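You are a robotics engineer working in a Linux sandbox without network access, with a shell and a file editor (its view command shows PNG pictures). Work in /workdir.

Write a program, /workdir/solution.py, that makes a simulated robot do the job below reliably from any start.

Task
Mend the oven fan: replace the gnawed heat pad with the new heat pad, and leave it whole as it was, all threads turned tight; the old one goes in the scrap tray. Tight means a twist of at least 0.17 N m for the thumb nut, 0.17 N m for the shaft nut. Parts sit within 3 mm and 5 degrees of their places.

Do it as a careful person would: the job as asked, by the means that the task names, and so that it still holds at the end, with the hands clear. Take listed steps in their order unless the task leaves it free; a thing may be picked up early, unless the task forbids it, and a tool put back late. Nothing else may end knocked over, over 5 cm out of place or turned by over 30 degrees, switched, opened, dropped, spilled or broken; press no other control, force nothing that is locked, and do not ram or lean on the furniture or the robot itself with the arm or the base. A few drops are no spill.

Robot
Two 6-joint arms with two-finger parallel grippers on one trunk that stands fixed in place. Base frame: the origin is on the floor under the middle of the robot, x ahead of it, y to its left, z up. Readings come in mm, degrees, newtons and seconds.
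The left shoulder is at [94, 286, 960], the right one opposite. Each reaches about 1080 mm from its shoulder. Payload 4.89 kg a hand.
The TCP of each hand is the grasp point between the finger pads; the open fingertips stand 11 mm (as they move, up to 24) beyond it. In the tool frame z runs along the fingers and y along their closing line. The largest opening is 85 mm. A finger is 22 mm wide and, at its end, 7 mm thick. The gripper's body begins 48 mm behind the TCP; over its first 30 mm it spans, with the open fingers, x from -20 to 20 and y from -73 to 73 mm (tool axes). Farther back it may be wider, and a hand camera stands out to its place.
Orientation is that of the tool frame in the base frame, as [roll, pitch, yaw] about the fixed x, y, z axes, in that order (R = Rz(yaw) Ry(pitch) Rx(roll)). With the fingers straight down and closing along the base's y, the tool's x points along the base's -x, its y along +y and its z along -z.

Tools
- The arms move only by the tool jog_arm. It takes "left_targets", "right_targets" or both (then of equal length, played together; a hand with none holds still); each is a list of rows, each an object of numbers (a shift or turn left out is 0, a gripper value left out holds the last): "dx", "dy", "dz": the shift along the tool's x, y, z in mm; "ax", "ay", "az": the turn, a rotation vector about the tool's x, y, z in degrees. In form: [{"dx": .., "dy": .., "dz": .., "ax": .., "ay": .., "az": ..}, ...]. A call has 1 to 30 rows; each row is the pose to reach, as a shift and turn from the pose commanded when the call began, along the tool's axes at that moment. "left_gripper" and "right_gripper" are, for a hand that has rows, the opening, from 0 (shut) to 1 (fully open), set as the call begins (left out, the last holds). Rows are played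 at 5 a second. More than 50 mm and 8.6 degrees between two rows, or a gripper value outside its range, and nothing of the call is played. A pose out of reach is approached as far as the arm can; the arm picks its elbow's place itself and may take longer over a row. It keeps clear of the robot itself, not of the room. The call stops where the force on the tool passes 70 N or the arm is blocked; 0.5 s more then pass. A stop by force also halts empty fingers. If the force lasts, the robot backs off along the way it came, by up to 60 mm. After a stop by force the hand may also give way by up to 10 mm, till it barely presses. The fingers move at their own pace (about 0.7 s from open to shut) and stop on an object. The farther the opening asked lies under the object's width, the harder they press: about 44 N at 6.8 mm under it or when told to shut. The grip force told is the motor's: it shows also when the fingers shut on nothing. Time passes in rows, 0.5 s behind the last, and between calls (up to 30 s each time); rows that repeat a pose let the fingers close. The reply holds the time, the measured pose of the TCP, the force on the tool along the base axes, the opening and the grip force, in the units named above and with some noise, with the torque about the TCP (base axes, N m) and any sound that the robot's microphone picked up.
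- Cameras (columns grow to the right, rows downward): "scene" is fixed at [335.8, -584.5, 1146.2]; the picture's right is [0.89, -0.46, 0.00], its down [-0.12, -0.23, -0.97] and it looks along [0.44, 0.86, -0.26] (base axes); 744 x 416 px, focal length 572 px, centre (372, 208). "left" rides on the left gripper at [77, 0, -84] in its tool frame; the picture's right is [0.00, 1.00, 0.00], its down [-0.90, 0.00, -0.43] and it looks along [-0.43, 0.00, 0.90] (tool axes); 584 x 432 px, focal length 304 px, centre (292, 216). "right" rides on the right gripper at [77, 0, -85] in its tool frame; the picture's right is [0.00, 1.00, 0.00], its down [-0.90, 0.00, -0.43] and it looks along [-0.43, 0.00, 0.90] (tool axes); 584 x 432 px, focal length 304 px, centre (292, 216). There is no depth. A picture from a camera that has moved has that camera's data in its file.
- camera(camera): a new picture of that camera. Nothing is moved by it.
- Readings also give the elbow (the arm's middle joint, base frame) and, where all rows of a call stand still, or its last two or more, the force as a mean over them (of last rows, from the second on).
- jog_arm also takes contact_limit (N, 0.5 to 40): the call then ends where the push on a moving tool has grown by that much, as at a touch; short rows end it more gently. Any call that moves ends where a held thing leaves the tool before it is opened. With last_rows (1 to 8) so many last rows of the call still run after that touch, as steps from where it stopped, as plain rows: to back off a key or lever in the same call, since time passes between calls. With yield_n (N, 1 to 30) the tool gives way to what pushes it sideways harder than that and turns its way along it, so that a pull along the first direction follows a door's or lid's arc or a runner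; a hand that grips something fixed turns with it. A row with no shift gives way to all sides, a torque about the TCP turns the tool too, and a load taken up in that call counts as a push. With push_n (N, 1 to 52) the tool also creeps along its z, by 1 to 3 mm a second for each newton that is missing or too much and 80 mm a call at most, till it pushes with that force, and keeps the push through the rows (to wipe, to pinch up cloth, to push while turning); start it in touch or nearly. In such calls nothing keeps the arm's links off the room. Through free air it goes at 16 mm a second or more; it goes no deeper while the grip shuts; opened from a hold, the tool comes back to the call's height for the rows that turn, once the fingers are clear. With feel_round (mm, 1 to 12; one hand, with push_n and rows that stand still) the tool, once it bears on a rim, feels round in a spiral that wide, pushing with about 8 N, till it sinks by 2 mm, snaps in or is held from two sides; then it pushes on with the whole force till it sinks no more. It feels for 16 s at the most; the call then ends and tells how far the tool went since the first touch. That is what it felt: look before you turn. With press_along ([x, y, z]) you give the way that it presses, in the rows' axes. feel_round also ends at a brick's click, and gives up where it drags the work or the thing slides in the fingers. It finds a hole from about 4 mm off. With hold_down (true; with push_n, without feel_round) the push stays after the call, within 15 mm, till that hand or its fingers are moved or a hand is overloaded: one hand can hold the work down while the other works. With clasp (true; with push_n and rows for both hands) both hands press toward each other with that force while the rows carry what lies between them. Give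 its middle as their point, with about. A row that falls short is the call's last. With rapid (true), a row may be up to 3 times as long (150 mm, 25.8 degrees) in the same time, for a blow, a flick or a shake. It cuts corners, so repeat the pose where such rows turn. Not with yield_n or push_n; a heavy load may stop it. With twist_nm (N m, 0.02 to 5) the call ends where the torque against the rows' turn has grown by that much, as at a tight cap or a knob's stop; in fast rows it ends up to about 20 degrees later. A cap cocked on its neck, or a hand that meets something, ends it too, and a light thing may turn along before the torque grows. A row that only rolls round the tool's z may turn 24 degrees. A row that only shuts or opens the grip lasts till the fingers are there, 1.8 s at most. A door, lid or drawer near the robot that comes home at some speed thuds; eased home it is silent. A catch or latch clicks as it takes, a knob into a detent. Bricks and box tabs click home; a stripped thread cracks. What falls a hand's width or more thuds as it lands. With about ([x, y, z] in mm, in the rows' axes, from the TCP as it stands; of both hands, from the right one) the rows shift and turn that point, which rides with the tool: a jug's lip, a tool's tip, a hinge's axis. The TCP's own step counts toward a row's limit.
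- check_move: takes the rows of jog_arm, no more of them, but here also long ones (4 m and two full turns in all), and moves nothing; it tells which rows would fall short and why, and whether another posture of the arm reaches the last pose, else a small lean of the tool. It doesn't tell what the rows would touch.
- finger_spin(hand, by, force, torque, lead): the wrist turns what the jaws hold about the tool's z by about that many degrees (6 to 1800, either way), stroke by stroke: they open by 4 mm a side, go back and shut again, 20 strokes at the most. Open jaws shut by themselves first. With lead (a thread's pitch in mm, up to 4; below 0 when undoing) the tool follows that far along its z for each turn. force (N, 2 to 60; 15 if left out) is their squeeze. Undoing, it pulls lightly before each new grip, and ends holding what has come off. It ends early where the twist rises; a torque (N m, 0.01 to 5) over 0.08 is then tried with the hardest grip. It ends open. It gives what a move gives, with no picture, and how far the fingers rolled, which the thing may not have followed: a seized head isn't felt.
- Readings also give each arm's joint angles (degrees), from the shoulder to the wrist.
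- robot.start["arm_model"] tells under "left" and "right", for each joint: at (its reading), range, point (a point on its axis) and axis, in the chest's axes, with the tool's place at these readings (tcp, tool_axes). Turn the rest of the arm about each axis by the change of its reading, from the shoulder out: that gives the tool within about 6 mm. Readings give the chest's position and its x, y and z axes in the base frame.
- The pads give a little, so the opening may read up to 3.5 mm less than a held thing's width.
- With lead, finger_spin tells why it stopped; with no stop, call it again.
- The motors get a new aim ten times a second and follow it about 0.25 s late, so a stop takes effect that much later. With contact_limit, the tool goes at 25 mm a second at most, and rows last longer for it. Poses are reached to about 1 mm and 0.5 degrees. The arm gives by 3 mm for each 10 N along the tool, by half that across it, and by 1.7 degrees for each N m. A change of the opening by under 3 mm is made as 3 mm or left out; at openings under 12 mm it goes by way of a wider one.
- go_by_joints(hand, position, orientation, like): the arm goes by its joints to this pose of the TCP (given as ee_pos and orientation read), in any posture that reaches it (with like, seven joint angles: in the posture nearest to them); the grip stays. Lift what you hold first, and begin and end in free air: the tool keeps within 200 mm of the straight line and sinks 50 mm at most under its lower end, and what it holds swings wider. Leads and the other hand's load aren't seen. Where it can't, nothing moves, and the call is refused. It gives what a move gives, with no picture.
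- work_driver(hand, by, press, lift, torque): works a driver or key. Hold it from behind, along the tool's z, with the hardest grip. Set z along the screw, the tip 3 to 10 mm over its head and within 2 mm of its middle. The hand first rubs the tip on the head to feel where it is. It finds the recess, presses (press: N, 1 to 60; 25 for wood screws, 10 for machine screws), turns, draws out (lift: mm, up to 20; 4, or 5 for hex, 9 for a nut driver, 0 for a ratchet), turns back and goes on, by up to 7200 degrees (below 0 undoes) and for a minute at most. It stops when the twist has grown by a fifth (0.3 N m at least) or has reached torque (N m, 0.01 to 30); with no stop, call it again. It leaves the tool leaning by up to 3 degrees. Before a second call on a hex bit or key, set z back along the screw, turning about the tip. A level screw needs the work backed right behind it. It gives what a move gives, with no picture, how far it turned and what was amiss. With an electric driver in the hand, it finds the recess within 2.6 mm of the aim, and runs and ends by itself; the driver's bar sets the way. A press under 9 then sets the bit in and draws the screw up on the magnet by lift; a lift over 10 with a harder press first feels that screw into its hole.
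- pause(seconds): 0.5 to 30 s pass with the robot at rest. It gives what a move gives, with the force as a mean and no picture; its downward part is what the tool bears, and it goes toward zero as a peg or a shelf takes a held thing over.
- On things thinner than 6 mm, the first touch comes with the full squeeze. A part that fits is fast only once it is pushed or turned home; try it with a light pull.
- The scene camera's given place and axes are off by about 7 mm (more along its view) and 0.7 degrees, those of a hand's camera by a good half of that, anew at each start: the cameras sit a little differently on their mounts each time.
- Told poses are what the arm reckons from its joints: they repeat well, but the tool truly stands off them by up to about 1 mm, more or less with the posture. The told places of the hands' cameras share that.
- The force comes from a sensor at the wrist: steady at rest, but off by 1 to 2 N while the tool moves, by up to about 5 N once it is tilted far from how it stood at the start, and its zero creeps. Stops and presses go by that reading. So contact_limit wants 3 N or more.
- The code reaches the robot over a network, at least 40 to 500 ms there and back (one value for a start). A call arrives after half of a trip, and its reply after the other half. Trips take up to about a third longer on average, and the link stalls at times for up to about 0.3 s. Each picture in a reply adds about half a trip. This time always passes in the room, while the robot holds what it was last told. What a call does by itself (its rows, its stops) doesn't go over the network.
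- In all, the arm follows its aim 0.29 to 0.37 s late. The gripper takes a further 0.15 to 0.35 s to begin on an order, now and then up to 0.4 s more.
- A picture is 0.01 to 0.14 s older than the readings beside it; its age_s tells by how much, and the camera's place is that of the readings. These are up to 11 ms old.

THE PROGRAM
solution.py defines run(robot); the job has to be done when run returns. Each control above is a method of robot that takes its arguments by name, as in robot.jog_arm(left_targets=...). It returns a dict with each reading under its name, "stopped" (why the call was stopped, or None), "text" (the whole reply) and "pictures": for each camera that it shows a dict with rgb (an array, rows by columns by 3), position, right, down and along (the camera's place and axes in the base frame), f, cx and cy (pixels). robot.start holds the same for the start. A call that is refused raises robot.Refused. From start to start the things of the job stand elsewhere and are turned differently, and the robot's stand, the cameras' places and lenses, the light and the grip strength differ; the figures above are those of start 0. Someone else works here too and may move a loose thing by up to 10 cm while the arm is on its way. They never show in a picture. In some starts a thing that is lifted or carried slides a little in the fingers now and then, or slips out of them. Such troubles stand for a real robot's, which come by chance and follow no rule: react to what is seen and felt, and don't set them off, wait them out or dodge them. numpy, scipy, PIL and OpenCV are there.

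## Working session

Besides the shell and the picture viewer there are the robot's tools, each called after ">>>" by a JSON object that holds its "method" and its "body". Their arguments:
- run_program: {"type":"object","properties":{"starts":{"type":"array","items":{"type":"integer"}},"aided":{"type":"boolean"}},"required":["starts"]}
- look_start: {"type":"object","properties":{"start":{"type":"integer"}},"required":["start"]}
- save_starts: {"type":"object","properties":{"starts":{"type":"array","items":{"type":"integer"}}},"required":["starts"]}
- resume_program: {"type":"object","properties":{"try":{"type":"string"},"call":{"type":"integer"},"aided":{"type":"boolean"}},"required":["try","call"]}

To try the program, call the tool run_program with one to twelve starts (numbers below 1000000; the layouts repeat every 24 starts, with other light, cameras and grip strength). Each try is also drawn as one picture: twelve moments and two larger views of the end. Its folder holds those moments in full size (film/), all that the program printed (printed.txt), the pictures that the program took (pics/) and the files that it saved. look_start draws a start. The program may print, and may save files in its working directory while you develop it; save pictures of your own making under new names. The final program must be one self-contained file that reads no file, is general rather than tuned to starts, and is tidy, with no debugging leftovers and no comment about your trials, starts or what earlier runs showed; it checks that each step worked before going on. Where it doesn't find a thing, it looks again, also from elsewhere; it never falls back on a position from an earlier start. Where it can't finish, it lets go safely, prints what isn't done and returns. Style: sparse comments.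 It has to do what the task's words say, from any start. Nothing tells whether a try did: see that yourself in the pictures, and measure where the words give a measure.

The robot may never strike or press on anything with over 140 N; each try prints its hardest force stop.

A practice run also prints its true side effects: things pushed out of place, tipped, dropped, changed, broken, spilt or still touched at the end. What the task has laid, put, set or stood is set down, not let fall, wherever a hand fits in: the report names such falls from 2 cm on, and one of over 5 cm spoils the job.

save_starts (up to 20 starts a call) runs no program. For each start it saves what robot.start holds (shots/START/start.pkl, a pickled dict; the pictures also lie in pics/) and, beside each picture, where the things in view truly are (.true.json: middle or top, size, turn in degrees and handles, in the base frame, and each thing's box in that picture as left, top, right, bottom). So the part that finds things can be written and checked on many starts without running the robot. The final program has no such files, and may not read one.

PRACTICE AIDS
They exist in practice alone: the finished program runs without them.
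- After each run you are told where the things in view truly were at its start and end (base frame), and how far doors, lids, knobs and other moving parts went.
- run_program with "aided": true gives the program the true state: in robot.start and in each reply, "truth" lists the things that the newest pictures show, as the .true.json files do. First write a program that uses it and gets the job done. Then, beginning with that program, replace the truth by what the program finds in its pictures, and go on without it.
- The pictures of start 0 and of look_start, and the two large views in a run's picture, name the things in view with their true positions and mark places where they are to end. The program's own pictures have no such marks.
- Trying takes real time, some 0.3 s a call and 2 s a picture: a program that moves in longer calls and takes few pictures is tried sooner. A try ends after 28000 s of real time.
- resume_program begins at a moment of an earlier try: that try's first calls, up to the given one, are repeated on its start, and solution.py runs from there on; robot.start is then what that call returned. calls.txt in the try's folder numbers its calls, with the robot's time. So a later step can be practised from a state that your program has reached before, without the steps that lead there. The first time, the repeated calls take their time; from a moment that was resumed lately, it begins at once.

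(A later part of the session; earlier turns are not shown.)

```bash
cd /workdir; cat src/e_job.py
```

```text
# The job

TIGHT, TIGHT_ENOUGH = 0.28, 0.22


class Slipped(Exception):
    pass


class Job:
    def __init__(self, robot):
        self.arms = [Arm(robot, 'left'), Arm(robot, 'right')]
        self.fan = None
        self.blades = 0.0
        self.free = np.zeros(PLAN_SIZE[::-1], bool)
        self.held = self.hold = None
        self.shaft_nut = Part('shaft nut', SHAFT_NUT, 'black', 0, 24, 5, 0, 128)
        self.impeller = Part('impeller', IMPELLER, 'light', 45, 27, 6, 0, 110)
        self.thumb_nuts = [Part('thumb nut', THUMB_NUT, 'brass', 0, 24, 3, x, 86) for x in (-STUD, STUD)]
        self.plate = Part('clamp plate', PLATE, 'grey', 180, 56, 4.5, 0, 83)
        self.old_pad = Part('gnawed pad', PAD, 'brown', 180, 54, 3, 0, 70)
        self.new_pad = Part('new pad', PAD, 'white', 180, 54, 3, 0, 70, fitted=False)
        self.tray = Part('scrap tray', TRAY, 'red', 180, fitted=False)
        self.parts = [self.shaft_nut, self.impeller, *self.thumb_nuts, self.plate, self.old_pad,
                      self.new_pad, self.tray]

    @property
    def bench(self):
        return self.fan[2, 3]

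    def seat(self, part):
        return self.fan @ frame(part.offset, 0, part.level, self.blades if part is self.impeller else 0)

    def on_fan(self, part):
        return part.pose is not None and part.pose[2, 3] > self.bench + 50

    def near_fan(self, ahead, aside, height, swing=0.0, tilt=0.0):
        """A tool pose, given along and across the line from the arm's base to the fan."""
        facing = frame(*self.fan[:3, 3], self.arm.bearing(self.fan))
        return self.arm.within_reach(facing @ pointing_down(ahead, aside, height, swing, tilt))

    # Moving about

    def obstacles(self, but=None):
        return [(BRACKET, self.fan)] + [(part.shape, part.pose) for part in self.parts
                                        if part.pose is not None and part not in (but, self.held)]

    def clearance(self, tools, width, but=None):
        points = np.vstack([HAND_BODY, *finger_hulls(width)])
        if self.held:
            points = np.vstack([points, apply(self.hold, self.held.shape.samples[::3, :3])])
        points = np.vstack([apply(tool, points) for tool in tools])
        gaps = [100.0]
        for shape, pose in self.obstacles(but):
            local = apply(inverse(pose), points)
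            local = local[(abs(local) < abs(np.vstack(shape.corners)).max(0) + 25).all(1)]
            gaps += list(shape.distance(local))
        return min(gaps)

    def clear_height(self, tool, width):
        """The height from which on the hand at this place is clear of everything."""
        heights = self.bench + np.arange(230, 59, -10)
        for height in heights:
            if self.clearance([raised(tool, height - tool[2, 3])], width) < 11:
                return height + 10
        return heights[-1]

    def route(self, goal, width):
        """Poses up, across and down to the goal. A load is turned at the end that is away from the fan."""
        arm = self.arm
        stops = [arm.aim, goal]
        if self.held and abs(arm.swing(goal) - arm.swing(arm.aim)) > 30:
            near, far = sorted(stops, key=lambda pose: apart(pose, self.fan))
            stops.insert(1, frame(*(far[:3, 3] - near[:3, 3])) @ near)
        corners = [arm.aim]
        for start, end in zip(stops, stops[1:]):
            poses = [start] + arm.path(start, end, 10)
            heights = np.array([max(self.clear_height(pose, width), pose[2, 3]) for pose in poses])
            corners += [arm.within_reach(raised(poses[i], heights[i] - poses[i][2, 3])) for i in ridge(heights)]
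        if self.held:
            corners.insert(1, corners[1])
        return [pose for start, end in zip(corners, corners[1:] + [goal])
                for pose in arm.path(start, end, 28 if self.held else 40)]

    def travel(self, goal, width=None):
        arm = self.arm
        arrived = arm.follow(self.route(goal, max(arm.width, width or 0)), width)
        self.check_grip()
        if not arrived:
            arm.rise(30)
            raise Unfinished(f'the arm was stopped on its way ({arm.stopped})')

    def ease(self, tool, width, but=None):
        """How well the hand fits in at this pose."""
        swing = abs(self.arm.swing(tool))
        if swing > MAX_SWING:
            return -1000.0
        columns, rows = np.clip(to_cells(apply(tool, HAND_BODY)), 0, np.array(PLAN_SIZE) - 1).astype(int).T
        unknown = 1 - (self.free | self.taken(10))[rows, columns].mean()
        gap = self.clearance([raised(tool, by) for by in (0, 25, 50)], width, but)
        turn = abs(self.arm.swing(tool) - self.arm.swing(self.arm.aim)) if self.held else 0
        return min(gap, 20) - 25 * unknown - swing / 60 - turn / 40

    # Seeing

    def look(self):
        view = self.arm.look()
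        if self.held:
            view.cover(self.held.shape.corners, view.tool @ self.hold)
        self.chart(view)
        return view

    def chart(self, view):
        """Note where the picture shows the bench to be bare."""
        clear = view.clear.copy()
        for shape, pose in self.obstacles():
            if pose is self.fan or pose[2, 3] > self.bench + 50:
                view.cover(shape.corners, pose)
        seen = view.plan(np.ones_like(clear), self.bench) > 0.99
        bare = view.plan(cv2.medianBlur(view.coloured('bench'), 3), self.bench) > 0.5
        rows, columns = np.indices(seen.shape)
        column, row = to_cells(view.camera[:3, 3])
        near = np.hypot(rows - row, columns - column) * CELL < 1.5 * (view.camera[2, 3] - self.bench)
        self.free = np.where(seen & near, bare, self.free | bare)
        view.clear = clear

    def taken(self, margin):
        """The cells under the things whose places are known."""
        plan = np.zeros(self.free.shape, np.uint8)
        for shape, pose in self.obstacles():
            outline = cv2.convexHull(to_cells(apply(pose, np.vstack(shape.corners))).round().astype(np.int32))
            cv2.fillConvexPoly(plan, outline, 1)
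            cv2.polylines(plan, [outline], True, 1, max(1, round(2 * margin / CELL)))
        return plan > 0

    def floor_at(self, pose):
        tray = self.tray.pose
        inside = tray is not None and (abs(apply(inverse(tray), pose[:3, 3])[:2]) < (87, 57)).all()
        return self.bench + 4 * inside

    def locate(self, view, part):
        """Update the part's pose from the view. Returns whether it is seen there."""
        guesses = view.spot(part, self.bench)
        if part is not self.tray:
            guesses = [raised(guess, self.floor_at(guess) - self.bench) for guess in guesses]
            if not any(other.fitted and not other.offset and other.level >= part.level
                       for other in self.parts if other is not part):
                guesses.append(raised(self.seat(part), THREAD * part.is_nut))
        if part.pose is not None:
            guesses.append(part.pose)
        others = [other.pose for other in self.thumb_nuts if part in self.thumb_nuts and other is not part]
        found = []
        for guess in guesses:
            if view.share(part, guess) > 0.3:
                pose, support, _ = fit([view], part.shape, guess, FLAT if part.period else ROUND)
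                colour = view.share(part, pose)
                if support > 0.35 and colour > 0.55 and all(apart(pose, other) > 15 for other in others):
                    found.append((support + 0.3 * colour, pose))
        if found:
            pose = max(found, key=lambda result: result[0])[1]
            if part.pose is not None and part.period:
                turned = yaw_of(pose) - yaw_of(part.pose)
                pose = pose @ frame(yaw=wrap(turned, part.period) - turned)
            part.pose = pose
        return bool(found)

    def search(self, part):
        for place in ((-110, 0, 250, 0), (-130, -200, 250, 0), (-110, 140, 250, 0), (-30, 130, 230, -100),
                      (-30, -150, 230, 100), (-60, -280, 260, -20), (-200, 0, 280, 150), (-30, 0, 210, 0, 20)):
            self.travel(self.near_fan(*place), None if self.held else FULL_OPENING)
            if self.locate(self.look(), part):
                return
        raise Unfinished(f'the {part.name} is not to be seen')

    def ring(self, centre, swings=(0, -120, 120), height=220):
        """Views of a place from several sides."""
        facing = frame(*centre[:2, 3], self.bench, self.arm.bearing(centre))
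        for swing in swings:
            self.travel(self.arm.within_reach(facing @ frame(yaw=swing) @ pointing_down(-55, 0, height)), FULL_OPENING)
            yield self.look()

    def find_fan(self):
        for tilt, yaw, rise in ((22, 0, 0), (22, 30, 0), (22, -30, 0), (8, 0, 40), (32, 15, 40), (32, -15, 40)):
            for arm in self.arms:
                arm.move(pointing_down(*raised(arm.home, rise)[:3, 3], yaw, tilt), FULL_OPENING, 40)
                rotor, support = spot_rotor(arm.look())
                if support > 0.6 and self.confirm_fan(rotor):
                    return
        raise Unfinished('the fan is not to be seen')

    def confirm_fan(self, rotor):
        self.arm, idle = sorted(self.arms, key=lambda arm: arm.stretch(pointing_down(*rotor[:3, 3])))
        idle.move(pointing_down(450, idle.side * 340, idle.home[2, 3]), step=40)
        self.fan = raised(rotor, -self.impeller.level)
        self.arm.move(self.near_fan(-100, 0, 270, 0, 10), FULL_OPENING, 40)
        view = self.arm.look()
        rotor, support = spot_rotor(view)
        if support < 0.55:
            self.fan = None
            return False
        self.fan = raised(rotor, -self.impeller.level)
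        self.calibrate([view], rotor)
        return True

    def calibrate(self, views, rotor):
        """Find the fan's place and the camera's true mount together, from views all round the impeller."""
        for place in ((-30, 0, 200, 0, 25), (-50, 30, 205, -60), (-20, 0, 210, -115), (-30, 0, 200, -70, 20),
                      (-5, 0, 200, 0), (-30, 0, 200, 70, 20), (-20, 0, 210, 115), (-110, 0, 280, 60)):
            if not self.arm.move(self.near_fan(*place), step=40):
                raise Unfinished(f'the arm was stopped over the fan ({self.arm.stopped})')
            views.append(self.arm.look())
        for reach in (14, 3):
            rotor, support, self.arm.mount = fit(views, ROTOR, rotor, LEVEL, reach, calibrate=True)
        if support < 0.5:
            raise Unfinished('the fan could not be measured')
        for view in views:
            view.cover(ROTOR.corners, rotor)
        clamp = raised(rotor, self.plate.level - self.impeller.level)
        clamp = fit(views, CLAMP, best_turn(views, CLAMP, clamp, 180), (0, 0, 0, 0, 0, 10))[0]
        self.fan = raised(clamp, -self.plate.level)
        self.blades = wrap(yaw_of(rotor) - yaw_of(self.fan), 45)
        for part in self.parts:
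            part.pose = self.seat(part) if part.fitted else None
        for view in views:
            view.set_mount(self.arm.mount)
            self.chart(view)

    def measure_studs(self):
        views = []
        for swing in (-80, 0, 80):
            self.travel(self.near_fan(0, 0, 185, swing), FULL_OPENING)
            views.append(self.look())
        clamp, support, _ = fit(views, CLAMP, self.seat(self.plate), FLAT)
        if support < 0.4 or apart(clamp, self.fan) > 4:
            raise Unfinished('the thumb nuts could not be measured')
        self.blades += yaw_of(self.fan) - yaw_of(clamp)
        self.blades = wrap(self.blades)
        self.fan = frame(*(self.fan[:3, 3] + raised(clamp, -self.plate.level)[:3, 3]) / 2, yaw_of(clamp))
        for part in self.parts:
            if part.fitted:
                part.pose = self.seat(part)

    def seat_error(self, part):
        """How far off its seat the part is seen to be, as (aside, up, turned), or None."""
        view, seat = self.look(), self.seat(part)
        if part.is_nut:
            start = best_of([view], part.shape, [raised(seat, by) for by in range(-2, 15)])
            pose, support, _ = fit([view], part.shape, start, (0, 0.5, 5, 0, 0, 0), 3)
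        else:
            pose, support, _ = fit([view], part.shape, seat, (5, 5, 5, 5, 5, 5))
        if support < 0.35 or view.share(part, pose) < 0.5:
            return None
        error = untwist(inverse(seat) @ pose)
        return np.hypot(*error[:2]), error[2], np.linalg.norm(error[3:])

    def is_seated(self, part):
        error = self.seat_error(part)
        return error is not None and (np.abs(error) < (2.8, 2.4, 3.5)).all()

    # Holding

    def check_grip(self):
        if self.held and self.arm.width < self.held.width - 6:
            part, self.held = self.held, None
            self.arm.grip(part.opening)
            raise Slipped(part.name)

    def take(self, part, pose):
        self.held, self.hold = part, inverse(self.arm.tool) @ pose
        part.fitted = False

    def check_hold(self):
        """See whether the part has slid in the fingers, and where it is now."""
        self.check_grip()
        view, shape = self.arm.look(), self.held.shape
        believed = view.tool @ self.hold
        if self.held.is_nut:
            slid, slack, least = [raised(believed, -z) for z in range(-4, 11)], (0, 0, 3, 0, 0, 0), 3.5
        else:
            pivot = view.tool @ frame(z=fingertip(view.width) - 8)
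            slid = [pivot @ frame(x, 0, z, pitch=pitch) @ inverse(pivot) @ believed
                    for x in (0, -3, 3, -6, 6) for z in (0, -3, 3, 6) for pitch in (0, -5, 5, -10, 10)]
            slack, least = (8, 8, 8, 8, 8, 8), 1.5
        fits = [fit([view], shape, start, slack, 4)[:2] for start in (believed, best_of([view], shape, slid, 2.5))]
        pose, support = max(fits, key=lambda result: result[1])
        points = shape.edges(apply(inverse(pose), view.camera[:3, 3]))[0]
        moved = np.hypot(*(view.project(apply(pose, points)) - view.project(apply(believed, points))).T).mean()
        if support > 0.3 and moved > least:
            self.hold = inverse(view.tool) @ pose
        return moved > least

    def choose_grasp(self, part, bound_for):
        """The tool's pose in the part's frame."""
        z = part.grip + fingertip(part.width)
        grasps = [pointing_down(z=z, yaw=yaw) for yaw in range(0, 360, 180 if part.period == 180 else 15)]
        if bound_for is not None and not part.is_nut:
            grasps = [grasp for grasp in grasps if abs(self.arm.swing(bound_for @ grasp)) < MAX_SWING - 10]
        tools = [self.arm.within_reach(part.pose @ grasp, 20) for grasp in grasps]
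        tool = max(tools, key=lambda tool: self.ease(tool, part.opening, part))
        if part.is_nut:
            part.pose = frame(*part.pose[:3, 3], yaw_of(tool))
        return inverse(part.pose) @ tool

    def approach(self, part, grasp):
        """Bring the open fingers round the part, looking on the way. Returns whether it stayed put."""
        arm = self.arm
        for height, tolerance in ((75, 25), (24, 5), (0, 3)):
            expected = part.pose
            goal = arm.within_reach(raised(expected @ grasp, height))
            if height == 75:
                self.travel(goal, part.opening)
            elif arm.lower(goal, 4, 12 * (height == 0)) and arm.tool[2, 3] > goal[2, 3] + 2.5:
                return False
            if not self.locate(self.look(), part):
                arm.rise(75 - height)
                self.search(part)
                return False
            if part.is_nut:
                part.pose = frame(*part.pose[:3, 3], yaw_of(expected))
            if np.abs(untwist(inverse(expected) @ part.pose)).max() > tolerance:
                return False
        return True

    def pick(self, part, bound_for=None):
        if part.pose is None:
            self.search(part)
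        for _ in range(6):
            if self.approach(part, self.choose_grasp(part, bound_for)):
                self.arm.grip(part.width - 12)
                if abs(self.arm.width - part.width) < 4:
                    slack = FLAT if part.period else ROUND
                    self.take(part, fit([self.arm.look()], part.shape, part.pose, slack, 8)[0])
                    return
                self.arm.grip(part.opening)
        raise Unfinished(f'the {part.name} could not be picked up')

    def release(self, rise=45):
        part, self.held = self.held, None
        part.pose = frame(*(self.arm.tool @ self.hold)[:3, 3], yaw_of(self.arm.tool @ self.hold))
        self.arm.grip(part.width + (8 if part.is_nut else 14))
        if rise:
            self.arm.rise(rise)

    def tool_for(self, pose, headroom=30):
        return self.arm.within_reach(pose @ inverse(self.hold), headroom)

    def lowest(self, tool):
        return apply(tool @ self.hold, np.vstack(self.held.shape.corners))[:, 2].min()

    # Setting down

    def choose_spot(self, part):
        """A bare place for the held part, near the fan and away from the bench's edges."""
        bare = cv2.morphologyEx(self.free.astype(np.uint8), cv2.MORPH_OPEN, np.ones((5, 5)))
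        bare = cv2.morphologyEx(bare, cv2.MORPH_CLOSE, np.ones((3, 3)))
        labels = cv2.connectedComponents(bare)[1]
        top = np.zeros_like(bare)
        largest = labels == np.bincount(labels[labels > 0]).argmax()
        cv2.fillConvexPoly(top, cv2.convexHull(cv2.findNonZero(largest.astype(np.uint8))), 1)
        room, inland = (cv2.distanceTransform(plan, cv2.DIST_L2, 5) * CELL for plan in (bare * ~self.taken(8), top))

        def at(plan, points):
            return View.read(plan, to_cells(points)[None])[0]

        grid = np.mgrid[-360:361:12, -360:361:12].reshape(2, -1).T
        places = at_height(grid + self.fan[:2, 3], self.bench)
        forearms = places + [0, 200 * self.arm.side, 0]
        allowed = (at(inland, forearms) > 0) | (self.arm.side * (places[:, 1] - self.arm.home[1, 3]) < 0)
        allowed &= [self.arm.stretch(pointing_down(*place + 100 * UP)) < MAX_STRETCH - 12 for place in places]
        cost = np.hypot(*grid.T) + (3 if part.is_nut else 1) * np.maximum(0, 130 - at(inland, places))
        if part.offset:
            cost = cost - np.hypot(*grid.T) + np.hypot(*(places - self.seat(part)[:3, 3])[:, :2].T)
        yaws = yaw_of(self.arm.tool @ self.hold) + np.arange(0, 360, 30 if part.period != 45 else 45)
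        for squeeze in (0, 8):
            fits = [allowed & np.all([at(room, places + frame(yaw=yaw)[:3, 0] * x) > radius - squeeze
                                      for x, radius in part.room], 0) for yaw in yaws]
            for i in [i for i in np.argsort(cost) if any(ok[i] for ok in fits)][:60]:
                poses = [frame(*places[i], yaw) for yaw, ok in zip(yaws, fits) if ok[i]]
                rated = [(self.ease(pose @ inverse(self.hold), part.opening), pose) for pose in poses]
                ease, pose = max(rated, key=lambda result: result[0])
                if ease > 9 - squeeze:
                    return pose
        raise Unfinished(f'there is no room to put the {part.name} down')

    def set_down(self, pose):
        """Returns whether the held part came to rest at the pose's height; if so it is let go."""
        self.travel(raised(self.tool_for(pose), 38))
        self.check_hold()
        tool = self.tool_for(pose)
        tool = raised(tool, pose[2, 3] - self.lowest(tool))
        self.arm.move(raised(tool, 22), step=15)
        self.arm.lower(raised(tool, -6), 4, 14)
        self.check_grip()
        if self.arm.tool[2, 3] > tool[2, 3] + 7:
            self.arm.rise(30)
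            return False
        part = self.held
        self.release()
        part.pose[2, 3] = pose[2, 3]
        return True

    def park(self, part):
        for _ in range(4):
            pose = self.choose_spot(part)
            if self.set_down(pose):
                if not self.locate(self.look(), part):
                    self.search(part)
                return
            for place in ((-110, 0, 250, 0), (-60, 0, 230, 90), (-60, 0, 230, -90)):
                self.travel(self.near_fan(*place))
                self.look()
        raise Unfinished(f'the {part.name} could not be put down')

    def in_tray(self, part):
        corners = apply(inverse(self.tray.pose) @ part.pose, part.shape.corners[0])
        return (abs(corners[:, :2]) < (90, 60)).all() and not self.on_fan(part)

    def scrap(self, part):
        for _ in range(4):
            tray = self.tray.pose
            poses = [tray @ frame(x, y, 4, yaw) for x in (0, -8, 8) for y in (0, -10, 10) for yaw in (0, 180)]
            pose = max(poses, key=lambda pose: self.ease(self.tool_for(pose), part.opening, self.tray)
                       - lean_of(self.tool_for(pose)) - apart(pose, tray) / 10)
            self.travel(self.tool_for(raised(pose, 90), 0))
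            if not self.locate(self.look(), self.tray):
                self.search(self.tray)
            elif np.abs(untwist(inverse(tray) @ self.tray.pose)).max() < 8:
                if self.set_down(self.tray.pose @ inverse(tray) @ pose):
                    self.arm.rise(30)
                    if not self.locate(self.look(), part):
                        self.search(part)
                    return
        raise Unfinished(f'the {part.name} could not be laid in the tray')

    def slip_over(self, part):
        """Lower the held part over its pins and let it go there. Returns whether it went down."""
        arm, seat = self.arm, self.seat(part)
        rest = raised(seat, THREAD * part.is_nut)
        if part.is_nut:
            tools = [rest @ frame(yaw=yaw) @ inverse(self.hold) for yaw in range(0, 360, 15)]
            rest = max(tools, key=lambda tool: self.ease(raised(tool, 10), part.opening)) @ self.hold
        elif part is self.new_pad:
            rest = min((rest, rest @ frame(yaw=180)), key=lambda pose: abs(arm.swing(pose @ inverse(self.hold))))
        over = raised(rest, self.bench + part.guide + 11 - rest[2, 3])
        for attempt in range(3):
            self.travel(over @ inverse(self.hold))
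            if self.check_hold():
                arm.move(over @ inverse(self.hold))
            tool = rest @ inverse(self.hold)
            arm.lower(raised(tool, -4), 5, 18 if part.is_nut else 12)
            self.check_grip()
            if arm.tool[2, 3] > tool[2, 3] + 3 and (part.is_nut or attempt):
                arm.jog([np.zeros(6)] * 2, push_n=8, feel_round=4 + attempt, press_along=list(-UP @ arm.aim[:3, :3]))
                self.check_grip()
            if arm.tool[2, 3] < tool[2, 3] + 3:
                self.release(0 if part.is_nut else 45)
                return True
            arm.rise(over[2, 3] - rest[2, 3] - arm.tool[2, 3] + tool[2, 3], 8)
        return False

    # Threads

    def stroke_ends(self, nut):
        """The wrist's swings between which a nut is turned; at both, open fingers clear the plate's flanges."""
        swings = np.arange(-156, 157, 2)
        if nut.offset:
            across = self.arm.bearing(self.seat(nut)) + swings - yaw_of(self.fan)
            swings = swings[abs(wrap(across, 180)) > 50]
        return [swings[abs(swings - end).argmin()] for end in (-146, 146)]

    def turning_pose(self, nut, rise, swing):
        x, y, z = self.seat(nut)[:3, 3]
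        z += rise + nut.grip + fingertip(nut.width)
        return pointing_down(x, y, z, self.arm.bearing(self.seat(nut)) + swing)

    def reach_for(self, nut, rise, swing):
        pose = self.turning_pose(nut, rise, swing)
        self.travel(raised(pose, 26), nut.width + 10)
        if self.arm.lower(pose, 5, 8) and self.arm.tool[2, 3] > pose[2, 3] + 2.5:
            raise Unfinished(f'the fingers do not get round the {nut.name}')

    def grip_nut(self, nut):
        self.arm.grip(nut.width - 12)
        if abs(self.arm.width - nut.width) > 4:
            self.arm.grip(nut.opening)
            raise Slipped(nut.name)

    def loosen_grip(self, nut):
        self.arm.grip(nut.width + 8)

    def lifts_freely(self):
        start, force = self.arm.tool[2, 3], self.arm.force[2]
        self.arm.jog([(0, 0, -3, 0, 0, 0)] * 3)
        if self.arm.tool[2, 3] - start > 1.5 and force - self.arm.force[2] < 2.5:
            return True
        self.arm.jog([(0, 0, 3, 0, 0, 0)])
        return False

    def unscrew(self, nut, rise=0.0):
        arm, (start, end) = self.arm, self.stroke_ends(nut)
        advance = PITCH * (end - start) / 360
        self.reach_for(nut, rise, start)
        for _ in range(round(2 * THREAD / advance)):
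            self.grip_nut(nut)
            arm.roll(end - start, min(advance, THREAD - rise))
            rise = min(rise + advance, THREAD)
            if rise > THREAD - 1.5 and self.lifts_freely():
                z = arm.tool[2, 3] - nut.grip - fingertip(nut.width)
                pose = frame(*self.seat(nut)[:2, 3], z, yaw_of(arm.tool))
                self.take(nut, fit([arm.look()], nut.shape, pose, (0.05, 0.5, 5, 0, 0, 0))[0])
                return
            self.loosen_grip(nut)
            arm.hop_to(self.turning_pose(nut, rise, start))
        raise Unfinished(f'the {nut.name} does not come off')

    def tighten(self, nut):
        """Turn on in small steps while reading the twist. Returns whether it became tight."""
        arm, idle = self.arm, self.arm.moment
        self.grip_nut(nut)
        turned = most = 0.0
        while turned < 130 and most < TIGHT:
            angle = np.clip((TIGHT - arm.moment + idle) / 0.03, 3, 8)
            arm.jog([(0, 0, 0, 0, 0, angle)] * 3)
            turned, most = turned + angle, max(most, arm.moment - idle)
        self.loosen_grip(nut)
        return most >= TIGHT_ENOUGH

    def screw_down(self, nut):
        """Returns whether the nut, lying on its thread at first, ends tight on its seat."""
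        arm, (end, start) = self.arm, self.stroke_ends(nut)
        advance, rise, resisted = PITCH * (start - end) / 360, THREAD, False
        arm.move(self.turning_pose(nut, rise, arm.swing(arm.aim)), step=5)
        for _ in range(round(2.5 * THREAD / advance)):
            arm.hop_to(self.turning_pose(nut, rise, start))
            if not resisted:
                self.grip_nut(nut)
                arm.jog([(0, 0, 1, 0, 0, 0)])
                arm.roll(end - start, -min(advance, rise), 23 if rise > 1.5 else 11, twist_nm=0.1)
                resisted, rise = arm.stopped, max(rise - advance, 0)
                self.loosen_grip(nut)
            elif self.tighten(nut):
                arm.rise(35, 15)
                nut.pose = self.seat(nut)
                return self.is_seated(nut)
            else:
                resisted = False
        raise Unfinished(f'the {nut.name} does not get tight')

    # Steps

    def remove(self, part):
        for _ in range(5):
            try:
                if part.fitted and part.is_nut:
                    self.unscrew(part)
                else:
                    self.pick(part)
                self.scrap(part) if part is self.old_pad else self.park(part)
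            except Slipped:
                part.fitted = False
                self.search(part)
            if self.in_tray(part) if part is self.old_pad else not self.on_fan(part):
                return
        raise Unfinished(f'the {part.name} could not be taken off')

    def refit(self, part):
        for _ in range(6):
            try:
                if not self.held:
                    self.pick(part, None if part is self.new_pad else self.seat(part))
                if not self.slip_over(part):
                    self.park(part)
                elif self.screw_down(part) if part.is_nut else self.is_seated(part):
                    part.fitted, part.pose = True, self.seat(part)
                    return
                elif part.is_nut:
                    self.unscrew(part, THREAD / 2)
            except Slipped:
                self.search(part)
        raise Unfinished(f'the {part.name} could not be fitted')

    def survey(self):
        self.find_fan()
        for place in ((-110, 140, 260, 0), (-130, -180, 260, 0)):
            self.travel(self.near_fan(*place))
            view = self.look()
            self.locate(view, self.tray)
            self.locate(view, self.new_pad)
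        for part in (self.tray, self.new_pad):
            if part.pose is None:
                self.search(part)

    def steps(self):
        stack = [self.plate, *self.thumb_nuts, self.impeller, self.shaft_nut]
        steps = [('find the fan, the new pad and the tray', self.survey)]
        for part in stack[::-1]:
            steps.append((f'take off the {part.name}', partial(self.remove, part)))
            if part is self.impeller:
                steps.append(('measure the studs', self.measure_studs))
        steps.append(('put the gnawed pad in the tray', partial(self.remove, self.old_pad)))
        return steps + [(f'fit the {part.name}', partial(self.refit, part)) for part in [self.new_pad] + stack]

    def withdraw(self):
        if self.held:
            self.park(self.held)
        if self.fan is not None:
            self.arm.grip(self.arm.width + 8)
            self.arm.rise(40)
            self.travel(self.near_fan(-200, 0, 280), FULL_OPENING)


def run(robot):
    job = Job(robot)
    steps = job.steps()
    try:
        while steps:
            steps[0][1]()
            steps.pop(0)
    except (Unfinished, Slipped, robot.Refused) as reason:
        print(f'Stopped: {reason}. Not done: {"; ".join(name for name, _ in steps)}.')
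    try:
        job.withdraw()
    except (Unfinished, Slipped, robot.Refused) as reason:
        print(f'The hand could not be cleared: {reason}.')
    if not steps:
        print('The heat pad is replaced and the fan is whole again.')
```

```bash
cd /workdir; cat src/z_dev.py dv.py ev.py exp2.py sm.py
```

```text
# ---- development wrapper ----
import pickle, traceback, time
_LOG = open('log.txt', 'w')
_SHOTS = []
_S = dict(t=0, truth=[], n=0, depth=0)
np.set_printoptions(suppress=True, precision=2, linewidth=220)
def _log(*a):
    print(f"{_S['t']:7.1f} #{_S['n']:<4d}" + '  ' * _S['depth'], *a, file=_LOG, flush=True)
def _fmt(x):
    if isinstance(x, Part): return x.name + (f'{x.offset:+.0f}' if x.offset else '')
    if isinstance(x, np.ndarray) and x.shape == (4, 4): return f"<{x[0,3]:.1f} {x[1,3]:.1f} {x[2,3]:.1f} y{yaw_of(x):.1f} l{lean_of(x):.1f}>"
    if isinstance(x, (float, np.floating)): return f'{x:.2f}'
    if isinstance(x, (tuple, list)): return '(' + ' '.join(_fmt(y) for y in x[:8]) + ')'
    if isinstance(x, View): return f'view{getattr(x, "no", "")}'
    return str(x)
_NAMES = {'new pad': 'new heat pad', 'gnawed pad': 'gnawed heat pad', 'impeller': 'fan impeller'}
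def _true(part):
    return ' '.join(f"T{t['centre']} y{t['yaw']} t{t.get('tilt')} z{t.get('foot_top_z')}" for t in _S['truth'] or [] if t['name'] == _NAMES.get(part.name, part.name) and 'centre' in t)
def _wrap(cls, name, pre=False, post=None):
    f = getattr(cls, name)
    def g(self, *a, **k):
        if pre: _log(name, *map(_fmt, a))
        _S['depth'] += 1
        try: r = f(self, *a, **k)
        except Exception as e:
            _S['depth'] -= 1; _log(name, 'RAISED', repr(e)); raise
        _S['depth'] -= 1
        if post: _log(name, *map(_fmt, a), '->', _fmt(r), post(self, *a))
        return r
    setattr(cls, name, g)
for _n in 'remove refit pick park scrap set_down slip_over unscrew screw_down tighten search survey measure_studs withdraw release'.split():
    if hasattr(Job, _n): _wrap(Job, _n, True)
_wrap(Job, 'locate', post=lambda s, v, p, *a: _fmt(p.pose) + ' ' + _true(p))
_wrap(Job, 'seat_error', post=lambda s, p: _true(p))
_wrap(Job, 'check_hold', post=lambda s: f"{untwist(frame(pitch=180) @ s.hold)} {_fmt(s.arm.tool @ s.hold)} {_true(s.held)}")
_wrap(Job, 'take', post=lambda s, p, *a: f"{untwist(frame(pitch=180) @ s.hold)} w{s.arm.width} {_true(p)}")
_wrap(Job, 'choose_spot', post=lambda *a: '')
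_wrap(Job, 'calibrate', post=lambda s, *a: f"fan {_fmt(s.fan)} blades {s.blades:.2f} mount {untwist(s.arm.mount)}")
_wrap(Job, 'measure_studs', post=lambda s: f"fan {_fmt(s.fan)} blades {s.blades:.2f}")
_wrap(Job, 'lifts_freely', post=lambda s: '')
_wrap(Job, 'tighten', post=lambda *a: '')
_CALLS = open('moves.txt', 'w')
class _Robot:
    def __init__(self, robot):
        self._r = robot; self.start = robot.start; self.Refused = robot.Refused
    def __getattr__(self, name):
        def call(**k):
            _S['n'] += 1
            r = getattr(self._r, name)(**k)
            _S['t'] = r.get('t', _S['t'])
            if name == 'camera': _S['truth'] = r.get('truth'); _S['pic'] = r['pictures'][k['camera']]
            elif 't' in r:
                h = 'left' if 'left_targets' in k or k.get('hand') == 'left' else 'right'
                extra = ' | '.join(l[:200] for l in r['text'].split('\n') if l and not l.startswith(('t:', 'left_', 'right_', 'chest', 'left joints', 'right joints', 'stops so far')))
                rows = k.get(h + '_targets', [])
                print(f"{_S['t']:7.1f} #{_S['n']} {name} n={len(rows)}", np.array(list(rows[-1].values())) if rows else '', {a: b for a, b in k.items() if 'targets' not in a},
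                      *[r[h + '_' + x] for x in ('ee_pos', 'orientation', 'ft_force', 'moment', 'width')], extra, file=_CALLS, flush=True)
                if extra and not ('contact_limit' in k and 'changed by as much' in extra and '|' not in extra): _log('   >>', extra[:150], r[h + '_ee_pos'], r[h + '_ft_force'], r[h + '_moment'], r[h + '_width'])
            return r
        return call
_look = Arm.look
def _look2(self):
    v = _look(self); v.no = len(_SHOTS)
    pic = dict(_S['pic']); pic['rgb'] = cv2.imencode('.jpg', pic['rgb'], [cv2.IMWRITE_JPEG_QUALITY, 96, cv2.IMWRITE_JPEG_SAMPLING_FACTOR, cv2.IMWRITE_JPEG_SAMPLING_FACTOR_444])[1]
    j = _S.get('job')
    _SHOTS.append(dict(tag=f"#{_S['n']}", pic=pic, p=self.tool[:3, 3], R=self.tool[:3, :3], w=self.width, truth=_S['truth'], mount=self.mount,
                       fan=j.fan, held=j.held and j.parts.index(j.held), hold=j.hold, poses=[p.pose for p in j.parts]))
    return v
Arm.look = _look2
_init = Job.__init__
def _init2(self, robot):
    _init(self, robot); _S['job'] = self
Job.__init__ = _init2
_run = run
def run(robot):
    t0 = time.process_time()
    try: _run(_Robot(robot))
    finally:
        _log('cpu', round(time.process_time() - t0))
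        pickle.dump(_SHOTS, open('shots.pkl', 'wb'))
        if _S.get('job'): cv2.imwrite('free.png', _S['job'].free.astype('uint8') * 255)
import pickle,glob,sys,time
import numpy as np,cv2
np.set_printoptions(suppress=True,precision=2,linewidth=220)
import os
exec(''.join(open(f).read() for f in sorted(glob.glob('/workdir/src/[a-e]_*.py'))))
M0=twist(np.array([-2.81,-2.5,-1.88,-.04,-.15,-.05]))
def load(run):
    sh=pickle.load(open(glob.glob(f'/workdir/runs/{run}*/shots.pkl')[0],'rb'))
    for s in sh:
        if s['pic']['rgb'].ndim<3: s['pic']['rgb']=cv2.imdecode(s['pic']['rgb'],1)
    return sh
def mkview(s,mount=None):
    mount=s.get('mount',np.eye(4)) if mount is None else mount
    T=np.eye(4); T[:3,:3]=s['R']; T[:3,3]=s['p']
    return View(s['pic'],T,s['w'],mount)
def draw(view,items=(),k=2,crop=None,mask=True,text=''):
    im=cv2.resize(view.image[:,:,::-1],None,fx=k,fy=k,interpolation=cv2.INTER_CUBIC)
    im=np.ascontiguousarray(np.clip((np.clip(im,0,255)/255)**0.7*255,0,255).astype('uint8'))
    if mask:
        cs,_=cv2.findContours(cv2.resize((view.clear<0.5).astype('uint8'),None,fx=k,fy=k,interpolation=cv2.INTER_NEAREST),cv2.RETR_LIST,cv2.CHAIN_APPROX_NONE); cv2.drawContours(im,cs,-1,(255,128,0),1)
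    allp=[]
    for shape,pose in items:
        pts,_=shape.edges(apply(inverse(pose),view.camera[:3,3]))
        uv=(view.project(apply(pose,pts))+0.5)*k-0.5; allp.append(uv)
        for u in uv: cv2.circle(im,tuple(int(round(np.clip(x,-9999,9999)*16)) for x in u),14,(0,0,255),-1,cv2.LINE_AA,4)
    if crop:
        c=(np.vstack(allp).min(0)+np.vstack(allp).max(0))/2 if allp else np.array(im.shape[1::-1])/2
        im=cv2.getRectSubPix(im,crop,tuple(map(float,np.round(c)+0.5*(1-np.array(crop)%2))))
    cv2.putText(im,text,(5,16),0,0.5,(0,255,255),1)
    return im
def sheet(ims,cols,name='/workdir/m.png'):
    ims=list(ims)
    while len(ims)%cols: ims.append(ims[0]*0)
    cv2.imwrite(name,np.vstack([np.hstack(ims[i:i+cols]) for i in range(0,len(ims),cols)]))
import re,sys,glob
import numpy as np
# events in logs: slides, moves, slips, stops, tighten peaks
for d in sorted(sum([glob.glob(f'runs/{p}*') for p in sys.argv[1:]],[]),key=lambda s:(s.split('_')[0],int(s.split('start')[-1]))):
    out=[];last=None;prev={}
    for l in open(d+'/log.txt'):
        n=l.split()[1]
        m=re.search(r'take (.+?) <.*?None \[(.*?)\]',l)
        if m: name=m[1]; last=np.array(m[2].split(),float)
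        m=re.search(r'check_hold -> (\w+) \[(.*?)\]',l)
        if m and last is not None:
            h=np.array(m[2].split(),float); dd=h-last; last=h
            if np.abs(dd[:3]).max()>1.8 or np.abs(dd[3:5]).max()>2.5: out.append(f'{n} slide {name} {np.round(dd,1)} '+' '.join(re.findall(r' t\d+',l)))
        m=re.search(r'locate view\d+ (.+?) -> (\w+) <(\S+) (\S+)',l)
        if m:
            p=np.array([m[3],m[4]],float)
            if m[2]=='False': out.append(f'{n} unseen {m[1]}')
            elif m[1] in prev and np.hypot(*(p-prev[m[1]]))>5: out.append(f'{n} moved {m[1]} {np.hypot(*(p-prev[m[1]])):.0f}')
            if m[2]=='True': prev[m[1]]=p
        m=re.search(r'take (.+?) <',l)
        if m: prev.pop(m[1],None)
        if 'RAISED' in l and ('remove' in l or 'refit' in l or 'Slipped' in l) or ('>>' in l and 'torque grew' not in l): out.append(n+' '+' '.join(l.split()[2:])[:110])
        if 'seat_error' in l and ('None' in l or max(abs(float(x)) for x in re.search(r'-> \((.*?)\)',l)[1].split())>1.8): out.append(n+' '+' '.join(l.split()[2:9]))
    pk=[];cur=None
    for l in open(d+'/moves.txt'):
        m=re.search(r'n=3 \[ ?0\. +0\. +0\. +0\. +0\. +[0-9.]+ *\] \{\} .*?\] .*?\] .*?\] \[\S+ \S+ (\S+)\]',l)
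        if m: cur=(cur or [])+[float(m[1])]
        elif cur: pk.append(f'{max(cur):.2f}/{len(cur)}'); cur=None
    print(d[5:],'peaks',*pk); 
    for o in out[:14]: print('    ',o)

import random
def _drop_travel(self, goal, width=None):
    arm = self.arm; rng = _S['rng']
    poses = self.route(goal, arm.width)
    ok = [i for i, p in enumerate(poses) if apart(p, poses[0]) > 1]
    k = max(0, rng.choice(ok) - 2) if ok else 0
    if k: arm.follow(poses[:k])
    arm.follow(poses[k:k + 3], arm.width + 12)
    _log('DROP', _fmt(self.held), k, len(poses), _fmt(arm.tool))
    part, self.held = self.held, None
    part.pose = None; part.fitted = False
    at = arm.tool
    arm.move(arm.within_reach(raised(arm.aim, self.bench + 220 - arm.aim[2, 3])), FULL_OPENING)
    v = list(self.ring(at, (-120, -60, 0, 60, 120)))
    _log('REST', _fmt(part), 'views', v[0].no, 'at', *np.round(at[:3, 3]), _true(part))
    _S['truth'] = _SHOTS[-3]['truth']; _log('    ', _true(part))
def _run(robot):
    job = Job(robot); job.survey(); _S['rng'] = random.Random(int(job.arm.home[0, 3] * 1000))
    def drop(part, how, goal):
        try:
            how(part)
            _drop_travel(job, raised(job.tool_for(goal(part)), 38))
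        except (Unfinished, Slipped) as e:
            _log('FAILED', _fmt(part), repr(e)); part.pose = None; part.fitted = False; job.held = None
    drop(job.shaft_nut, job.unscrew, job.choose_spot)
    drop(job.impeller, job.pick, job.choose_spot)
    for nut in job.thumb_nuts: drop(nut, job.unscrew, job.choose_spot)
    drop(job.plate, job.pick, job.choose_spot)
    drop(job.old_pad, job.pick, lambda p: min((job.tray.pose @ frame(yaw=y) for y in (0, 180)), key=lambda q: abs(job.arm.swing(job.tool_for(q)) - job.arm.swing(job.arm.aim))))
    drop(job.new_pad, job.pick, lambda p: min((raised(job.seat(p), 43) @ frame(yaw=y) for y in (0, 180)), key=lambda q: abs(job.arm.swing(job.tool_for(q)))))
from dv import *
# sm.py run cols scale idx... : saved views with the believed poses drawn in
sh=load(sys.argv[1]); cols=int(sys.argv[2]); sc=float(sys.argv[3]); idx=[]
for a in sys.argv[4:]:
    idx+=list(range(len(sh)))[slice(*[int(x) if x else None for x in a.split(':')])] if ':' in a else [int(a)]
SH=[SHAFT_NUT,IMPELLER,THUMB_NUT,THUMB_NUT,PLATE,PAD,PAD,TRAY]; ims=[]
for i in idx or range(len(sh)):
    s=sh[i]; v=mkview(s); it=[]
    if os.environ.get('O') and s.get('held') is not None: it=[(SH[s['held']],v.tool@s['hold'])]
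    ims.append(draw(v,it,sc,mask=False,text=f"{i} {s['tag']}"))
sheet(ims,cols)
```

```bash
cd /workdir; for d in runs/020_start*; do echo == $d; grep -A1 -E "REST|FAILED" $d/log.txt | grep -v '^--' | cut -c1-230 | grep -E "REST|FAILED| T\[" | grep -v locate | awk '{$1="";$2="";print}' | grep -E "REST|FAILED"; done
```

```text
== runs/020_start10
  REST shaft nut views 13 at 797.0 407.0 827.0 T[797.0, 407.0, 749.0] y-43.0 t0 z[740.0, 759.0]
  REST impeller views 22 at 859.0 334.0 928.0 T[868.0, 297.0, 859.0] y-87.0 t0 z[850.0, 868.0]
  FAILED thumb nut-52 Unfinished('the fingers do not get round the thumb nut')
  FAILED thumb nut+52 Unfinished('the fingers do not get round the thumb nut')
== runs/020_start11
  REST shaft nut views 13 at 833.0 233.0 920.0 T[818.0, 247.0, 883.0] y82.0 t0 z[874.0, 893.0]
  REST impeller views 22 at 790.0 293.0 930.0 T[818.0, 246.0, 859.0] y-83.0 t0 z[850.0, 868.0]
  FAILED thumb nut-52 Unfinished('the fingers do not get round the thumb nut')
  FAILED thumb nut+52 Unfinished('the fingers do not get round the thumb nut')
== runs/020_start12
  REST shaft nut views 13 at 941.0 404.0 830.0 T[941.0, 405.0, 749.0] y-32.0 t0 z[740.0, 759.0]
  REST impeller views 22 at 775.0 423.0 830.0 T[783.0, 416.0, 749.0] y-85.0 t0 z[740.0, 758.0]
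  REST thumb nut-52 views 28 at 893.0 453.0 806.0 T[893.0, 454.0, 747.0] y75.0 t0 z[740.0, 754.0] T[868.0, 245.0, 833.0] y-90.0 t0 z[826.0, 840.0]
  REST thumb nut+52 views 34 at 814.0 183.0 824.0 T[825.0, 198.0, 747.0] y169.0 t0 z[740.0, 754.0]
  REST clamp plate views 43 at 760.0 232.0 822.0 T[720.0, 269.0, 748.0] y-95.0 t180 z[740.0, 756.0]
  REST gnawed pad views 52 at 913.0 78.0 846.0 T[914.0, 123.0, 769.0] y-102.0 t19 z[740.0, 797.0]
  REST new pad views 61 at 861.0 279.0 918.0 T[783.0, 193.0, 746.0] y-91.0 t0 z[740.0, 753.0]
== runs/020_start13
== runs/020_start14
== runs/020_start15
  REST shaft nut views 13 at 893.0 204.0 901.0 T[863.0, 222.0, 857.0] y82.0 t5 z[847.0, 868.0]
  REST impeller views 22 at 837.0 267.0 925.0 T[818.0, 247.0, 859.0] y-83.0 t5 z[843.0, 876.0]
  FAILED thumb nut-52 Unfinished('the fingers do not get round the thumb nut')
  FAILED thumb nut+52 Unfinished('the fingers do not get round the thumb nut')
  FAILED clamp plate Unfinished('the clamp plate could not be picked up')
  FAILED gnawed pad Unfinished('the gnawed pad could not be picked up')
  REST new pad views 82 at 737.0 153.0 856.0 T[726.0, 141.0, 746.0] y90.0 t0 z[740.0, 753.0]
== runs/020_start16
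  REST shaft nut views 13 at 883.0 271.0 868.0
  REST impeller views 22 at 880.0 461.0 885.0
  FAILED thumb nut-52 Unfinished('the fingers do not get round the thumb nut')
  REST thumb nut+52 views 28 at 866.0 215.0 805.0
== runs/020_start17
  REST shaft nut views 14 at 903.0 249.0 808.0 T[893.0, 262.0, 749.0] y79.0 t0 z[740.0, 759.0]
  REST impeller views 23 at 787.0 390.0 931.0 T[818.0, 346.0, 859.0] y-90.0 t0 z[850.0, 868.0]
  FAILED thumb nut-52 Unfinished('the fingers do not get round the thumb nut')
  FAILED thumb nut+52 Unfinished('the fingers do not get round the thumb nut')
  FAILED clamp plate Unfinished('the clamp plate could not be picked up')
  FAILED gnawed pad Unfinished('the gnawed pad could not be picked up')
  FAILED new pad Unfinished('the new pad could not be picked up')
== runs/020_start18
  REST shaft nut views 13 at 940.0 354.0 827.0 T[931.0, 346.0, 753.0] y134.0 t90 z[735.0, 770.0]
  REST impeller views 22 at 824.0 373.0 891.0 T[759.0, 321.0, 749.0] y-129.0 t0 z[740.0, 758.0]
  REST thumb nut-52 views 28 at 844.0 390.0 807.0 T[843.0, 388.0, 747.0] y-3.0 t0 z[740.0, 754.0] T[868.0, 195.0, 833.0] y-90.0 t0 z[826.0, 840.0]
  REST thumb nut+52 views 34 at 760.0 198.0 811.0 T[843.0, 388.0, 747.0] y-3.0 t0 z[740.0, 754.0] T[746.0, 195.0, 752.0] y116.0 t90 z[735.0, 768.0]
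  REST clamp plate views 43 at 941.0 427.0 803.0 T[963.0, 394.0, 748.0] y-69.0 t0 z[740.0, 756.0]
  REST gnawed pad views 52 at 929.0 -7.0 817.0 T[933.0, -10.0, 750.0] y-89.0 t0 z[744.0, 757.0]
  REST new pad views 61 at 809.0 158.0 900.0 T[798.0, 142.0, 746.0] y-102.0 t0 z[740.0, 753.0]
== runs/020_start19
  REST shaft nut views 13 at 846.0 452.0 822.0 T[845.0, 455.0, 749.0] y59.0 t0 z[740.0, 759.0]
  REST impeller views 22 at 918.0 511.0 849.0 T[918.0, 520.0, 749.0] y-92.0 t0 z[740.0, 758.0]
  REST thumb nut-52 views 28 at 810.0 392.0 822.0 T[810.0, 352.0, 747.0] y-24.0 t180 z[740.0, 754.0] T[918.0, 295.0, 833.0] y-90.0 t0 z[826.0, 840.0]
  REST thumb nut+52 views 34 at 904.0 254.0 875.0 T[810.0, 352.0, 747.0] y-24.0 t180 z[740.0, 754.0] T[918.0, 295.0, 839.0] y36.0 t0 z[832.0, 846.0]
  REST clamp plate views 43 at 891.0 382.0 920.0 T[919.0, 348.0, 840.0] y-87.0 t8 z[822.0, 858.0]
  FAILED gnawed pad Unfinished('the gnawed pad could not be picked up')
  REST new pad views 64 at 889.0 308.0 920.0 T[861.0, 267.0, 776.0] y-78.0 t26 z[740.0, 812.0]
== runs/020_start3
  REST shaft nut views 14 at 905.0 -361.0 807.0 T[907.0, -362.0, 749.0] y9.0 t0 z[740.0, 759.0]
  REST impeller views 23 at 871.0 -134.0 930.0 T[894.0, -121.0, 859.0] y-129.0 t0 z[850.0, 868.0]
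  FAILED thumb nut-52 Unfinished('the fingers do not get round the thumb nut')
  FAILED thumb nut+52 Unfinished('the fingers do not get round the thumb nut')
  FAILED clamp plate Unfinished('the arm was stopped on its way (None)')
  FAILED gnawed pad Unfinished('the gnawed pad could not be picked up')
  REST new pad views 50 at 852.0 -122.0 920.0 T[771.0, -162.0, 746.0] y50.0 t0 z[740.0, 753.0]
== runs/020_start8
  REST shaft nut views 13 at 862.0 273.0 915.0 T[818.0, 297.0, 883.0] y82.0 t0 z[874.0, 893.0]
  REST impeller views 22 at 927.0 416.0 808.0
  FAILED thumb nut-52 Unfinished('the fingers do not get round the thumb nut')
  FAILED thumb nut+52 Unfinished('the fingers do not get round the thumb nut')
  FAILED clamp plate Unfinished('the clamp plate could not be picked up')
  FAILED gnawed pad Unfinished('the arm was stopped on its way (None)')
  REST new pad views 49 at 763.0 144.0 877.0
```

```bash
cd /workdir; ls runs/019_start7 runs/020_start12; cat runs/019_start7/printed.txt | tail -5; grep -n -B3 -A12 "left the tool" runs/019_start7/log.txt | cut -c1-200; grep -n -B3 -A12 "left the tool" runs/019_start4/log.txt | cut -c1-200
```

```text
runs/019_start7:
calls.txt
film
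film.png
free.png
log.txt
moves.txt
pics
printed.txt
shots.pkl
solution.py

runs/020_start12:
calls.txt
film
film.png
free.png
log.txt
moves.txt
pics
printed.txt
shots.pkl
solution.py
Stopped: the gnawed pad could not be picked up. Not done: put the gnawed pad in the tray; fit the new pad; fit the clamp plate; fit the thumb nut; fit the thumb nut; fit the impeller; fit the shaft nut.
74-  467.5 #215      locate view38 gnawed pad -> True <867.2 347.8 811.4 y-89.4 l0.0> T[868.0, 347.0, 816.0] y-90.0 t0 z[810.0, 823.0]
75-  469.9 #217      take gnawed pad <866.8 347.7 811.4 y-89.3 l0.0> -> None [  0.01  -0.75 -23.24   0.1    0.2   -0.11] w54.0 T[867.0, 347.0, 817.0] y-90.0 t0 z[810.0, 823.0]
76-  469.9 #217    scrap gnawed pad
77:  472.4 #218         >> stopped in row 9 (left hand): the held thing left the tool; the commanded pose is now the measured one [888.9, 279.3, 926.6] [0.6, -0.1, -0.4] [0.0, 0.06, 0.0] 42.6
78-  474.0 #219    scrap RAISED Slipped('gnawed pad')
79-  474.0 #219    search gnawed pad
80-  477.1 #221      locate view40 gnawed pad -> False <867.2 347.8 811.4 y-89.4 l0.0> T[911.0, 314.0, 767.0] y-93.0 t90 z[740.0, 794.0]
81-  480.0 #223      locate view41 gnawed pad -> False <867.2 347.8 811.4 y-89.4 l0.0> T[911.0, 314.0, 767.0] y-93.0 t90 z[740.0, 794.0]
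82-  483.6 #225      locate view42 gnawed pad -> False <867.2 347.8 811.4 y-89.4 l0.0> T[911.0, 314.0, 767.0] y-93.0 t90 z[740.0, 794.0]
83-  487.9 #227      locate view43 gnawed pad -> True <472.8 369.2 741.4 y-152.1 l0.0> T[911.0, 314.0, 767.0] y-93.0 t90 z[740.0, 794.0]
84-  487.9 #227    pick gnawed pad
85-  493.0 #229      locate view44 gnawed pad -> False <472.8 369.2 741.4 y-152.1 l0.0> T[911.0, 314.0, 767.0] y-93.0 t90 z[740.0, 794.0]
86-  494.9 #230      search gnawed pad
87-  497.6 #232        locate view45 gnawed pad -> False <472.8 369.2 741.4 y-152.1 l0.0> T[911.0, 314.0, 767.0] y-93.0 t90 z[740.0, 794.0]
88-  500.5 #234        locate view46 gnawed pad -> False <472.8 369.2 741.4 y-152.1 l0.0> T[911.0, 314.0, 767.0] y-93.0 t90 z[740.0, 794.0]
89-  504.2 #236        locate view47 gnawed pad -> False <472.8 369.2 741.4 y-152.1 l0.0> T[911.0, 314.0, 767.0] y-93.0 t90 z[740.0, 794.0]
63-  415.1 #193    park clamp plate
64-  415.1 #193      choose_spot clamp plate -> <685.9 406.2 740.1 y89.9 l0.0> 
65-  415.1 #193      set_down <685.9 406.2 740.1 y89.9 l0.0>
66:  420.7 #194           >> stopped in row 25 (left hand): the held thing left the tool; the commanded pose is now the measured one [703.0, 397.8, 925.1] [-0.6, -0.1, 0.4] [0.0, -0.08, 0.03] 44.4
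67-  422.2 #195      set_down RAISED Slipped('clamp plate')
68-  422.2 #195    park RAISED Slipped('clamp plate')
69-  422.2 #195    search clamp plate
70-  424.9 #197      locate view34 clamp plate -> True <711.4 390.3 740.1 y-121.7 l0.0> T[711.0, 391.0, 748.0] y59.0 t0 z[740.0, 756.0]
71-  424.9 #197  remove gnawed pad
72-  424.9 #197    pick gnawed pad
73-  428.8 #199      locate view35 gnawed pad -> True <817.5 346.6 810.1 y-90.1 l0.0> T[818.0, 347.0, 816.0] y-90.0 t0 z[810.0, 823.0]
74-  433.0 #201      locate view36 gnawed pad -> True <817.2 346.3 810.1 y-90.1 l0.0> T[818.0, 347.0, 816.0] y-90.0 t0 z[810.0, 823.0]
75-  436.8 #203      locate view37 gnawed pad -> True <817.2 346.1 810.1 y-90.0 l0.0> T[818.0, 347.0, 816.0] y-90.0 t0 z[810.0, 823.0]
76-  439.3 #205      take gnawed pad <817.1 346.3 810.1 y-90.0 l0.0> -> None [  0.52  -0.39 -23.    -0.    -0.1    0.08] w53.9 T[817.0, 347.0, 817.0] y-90.0 t0 z[810.0, 823.0]
77-  439.3 #205    scrap gnawed pad
78-  443.9 #207      locate view39 scrap tray -> True <852.9 84.3 740.1 y62.6 l0.0> T[855.0, 86.0, 752.0] y-117.0 t0 z[740.0, 765.0]
```

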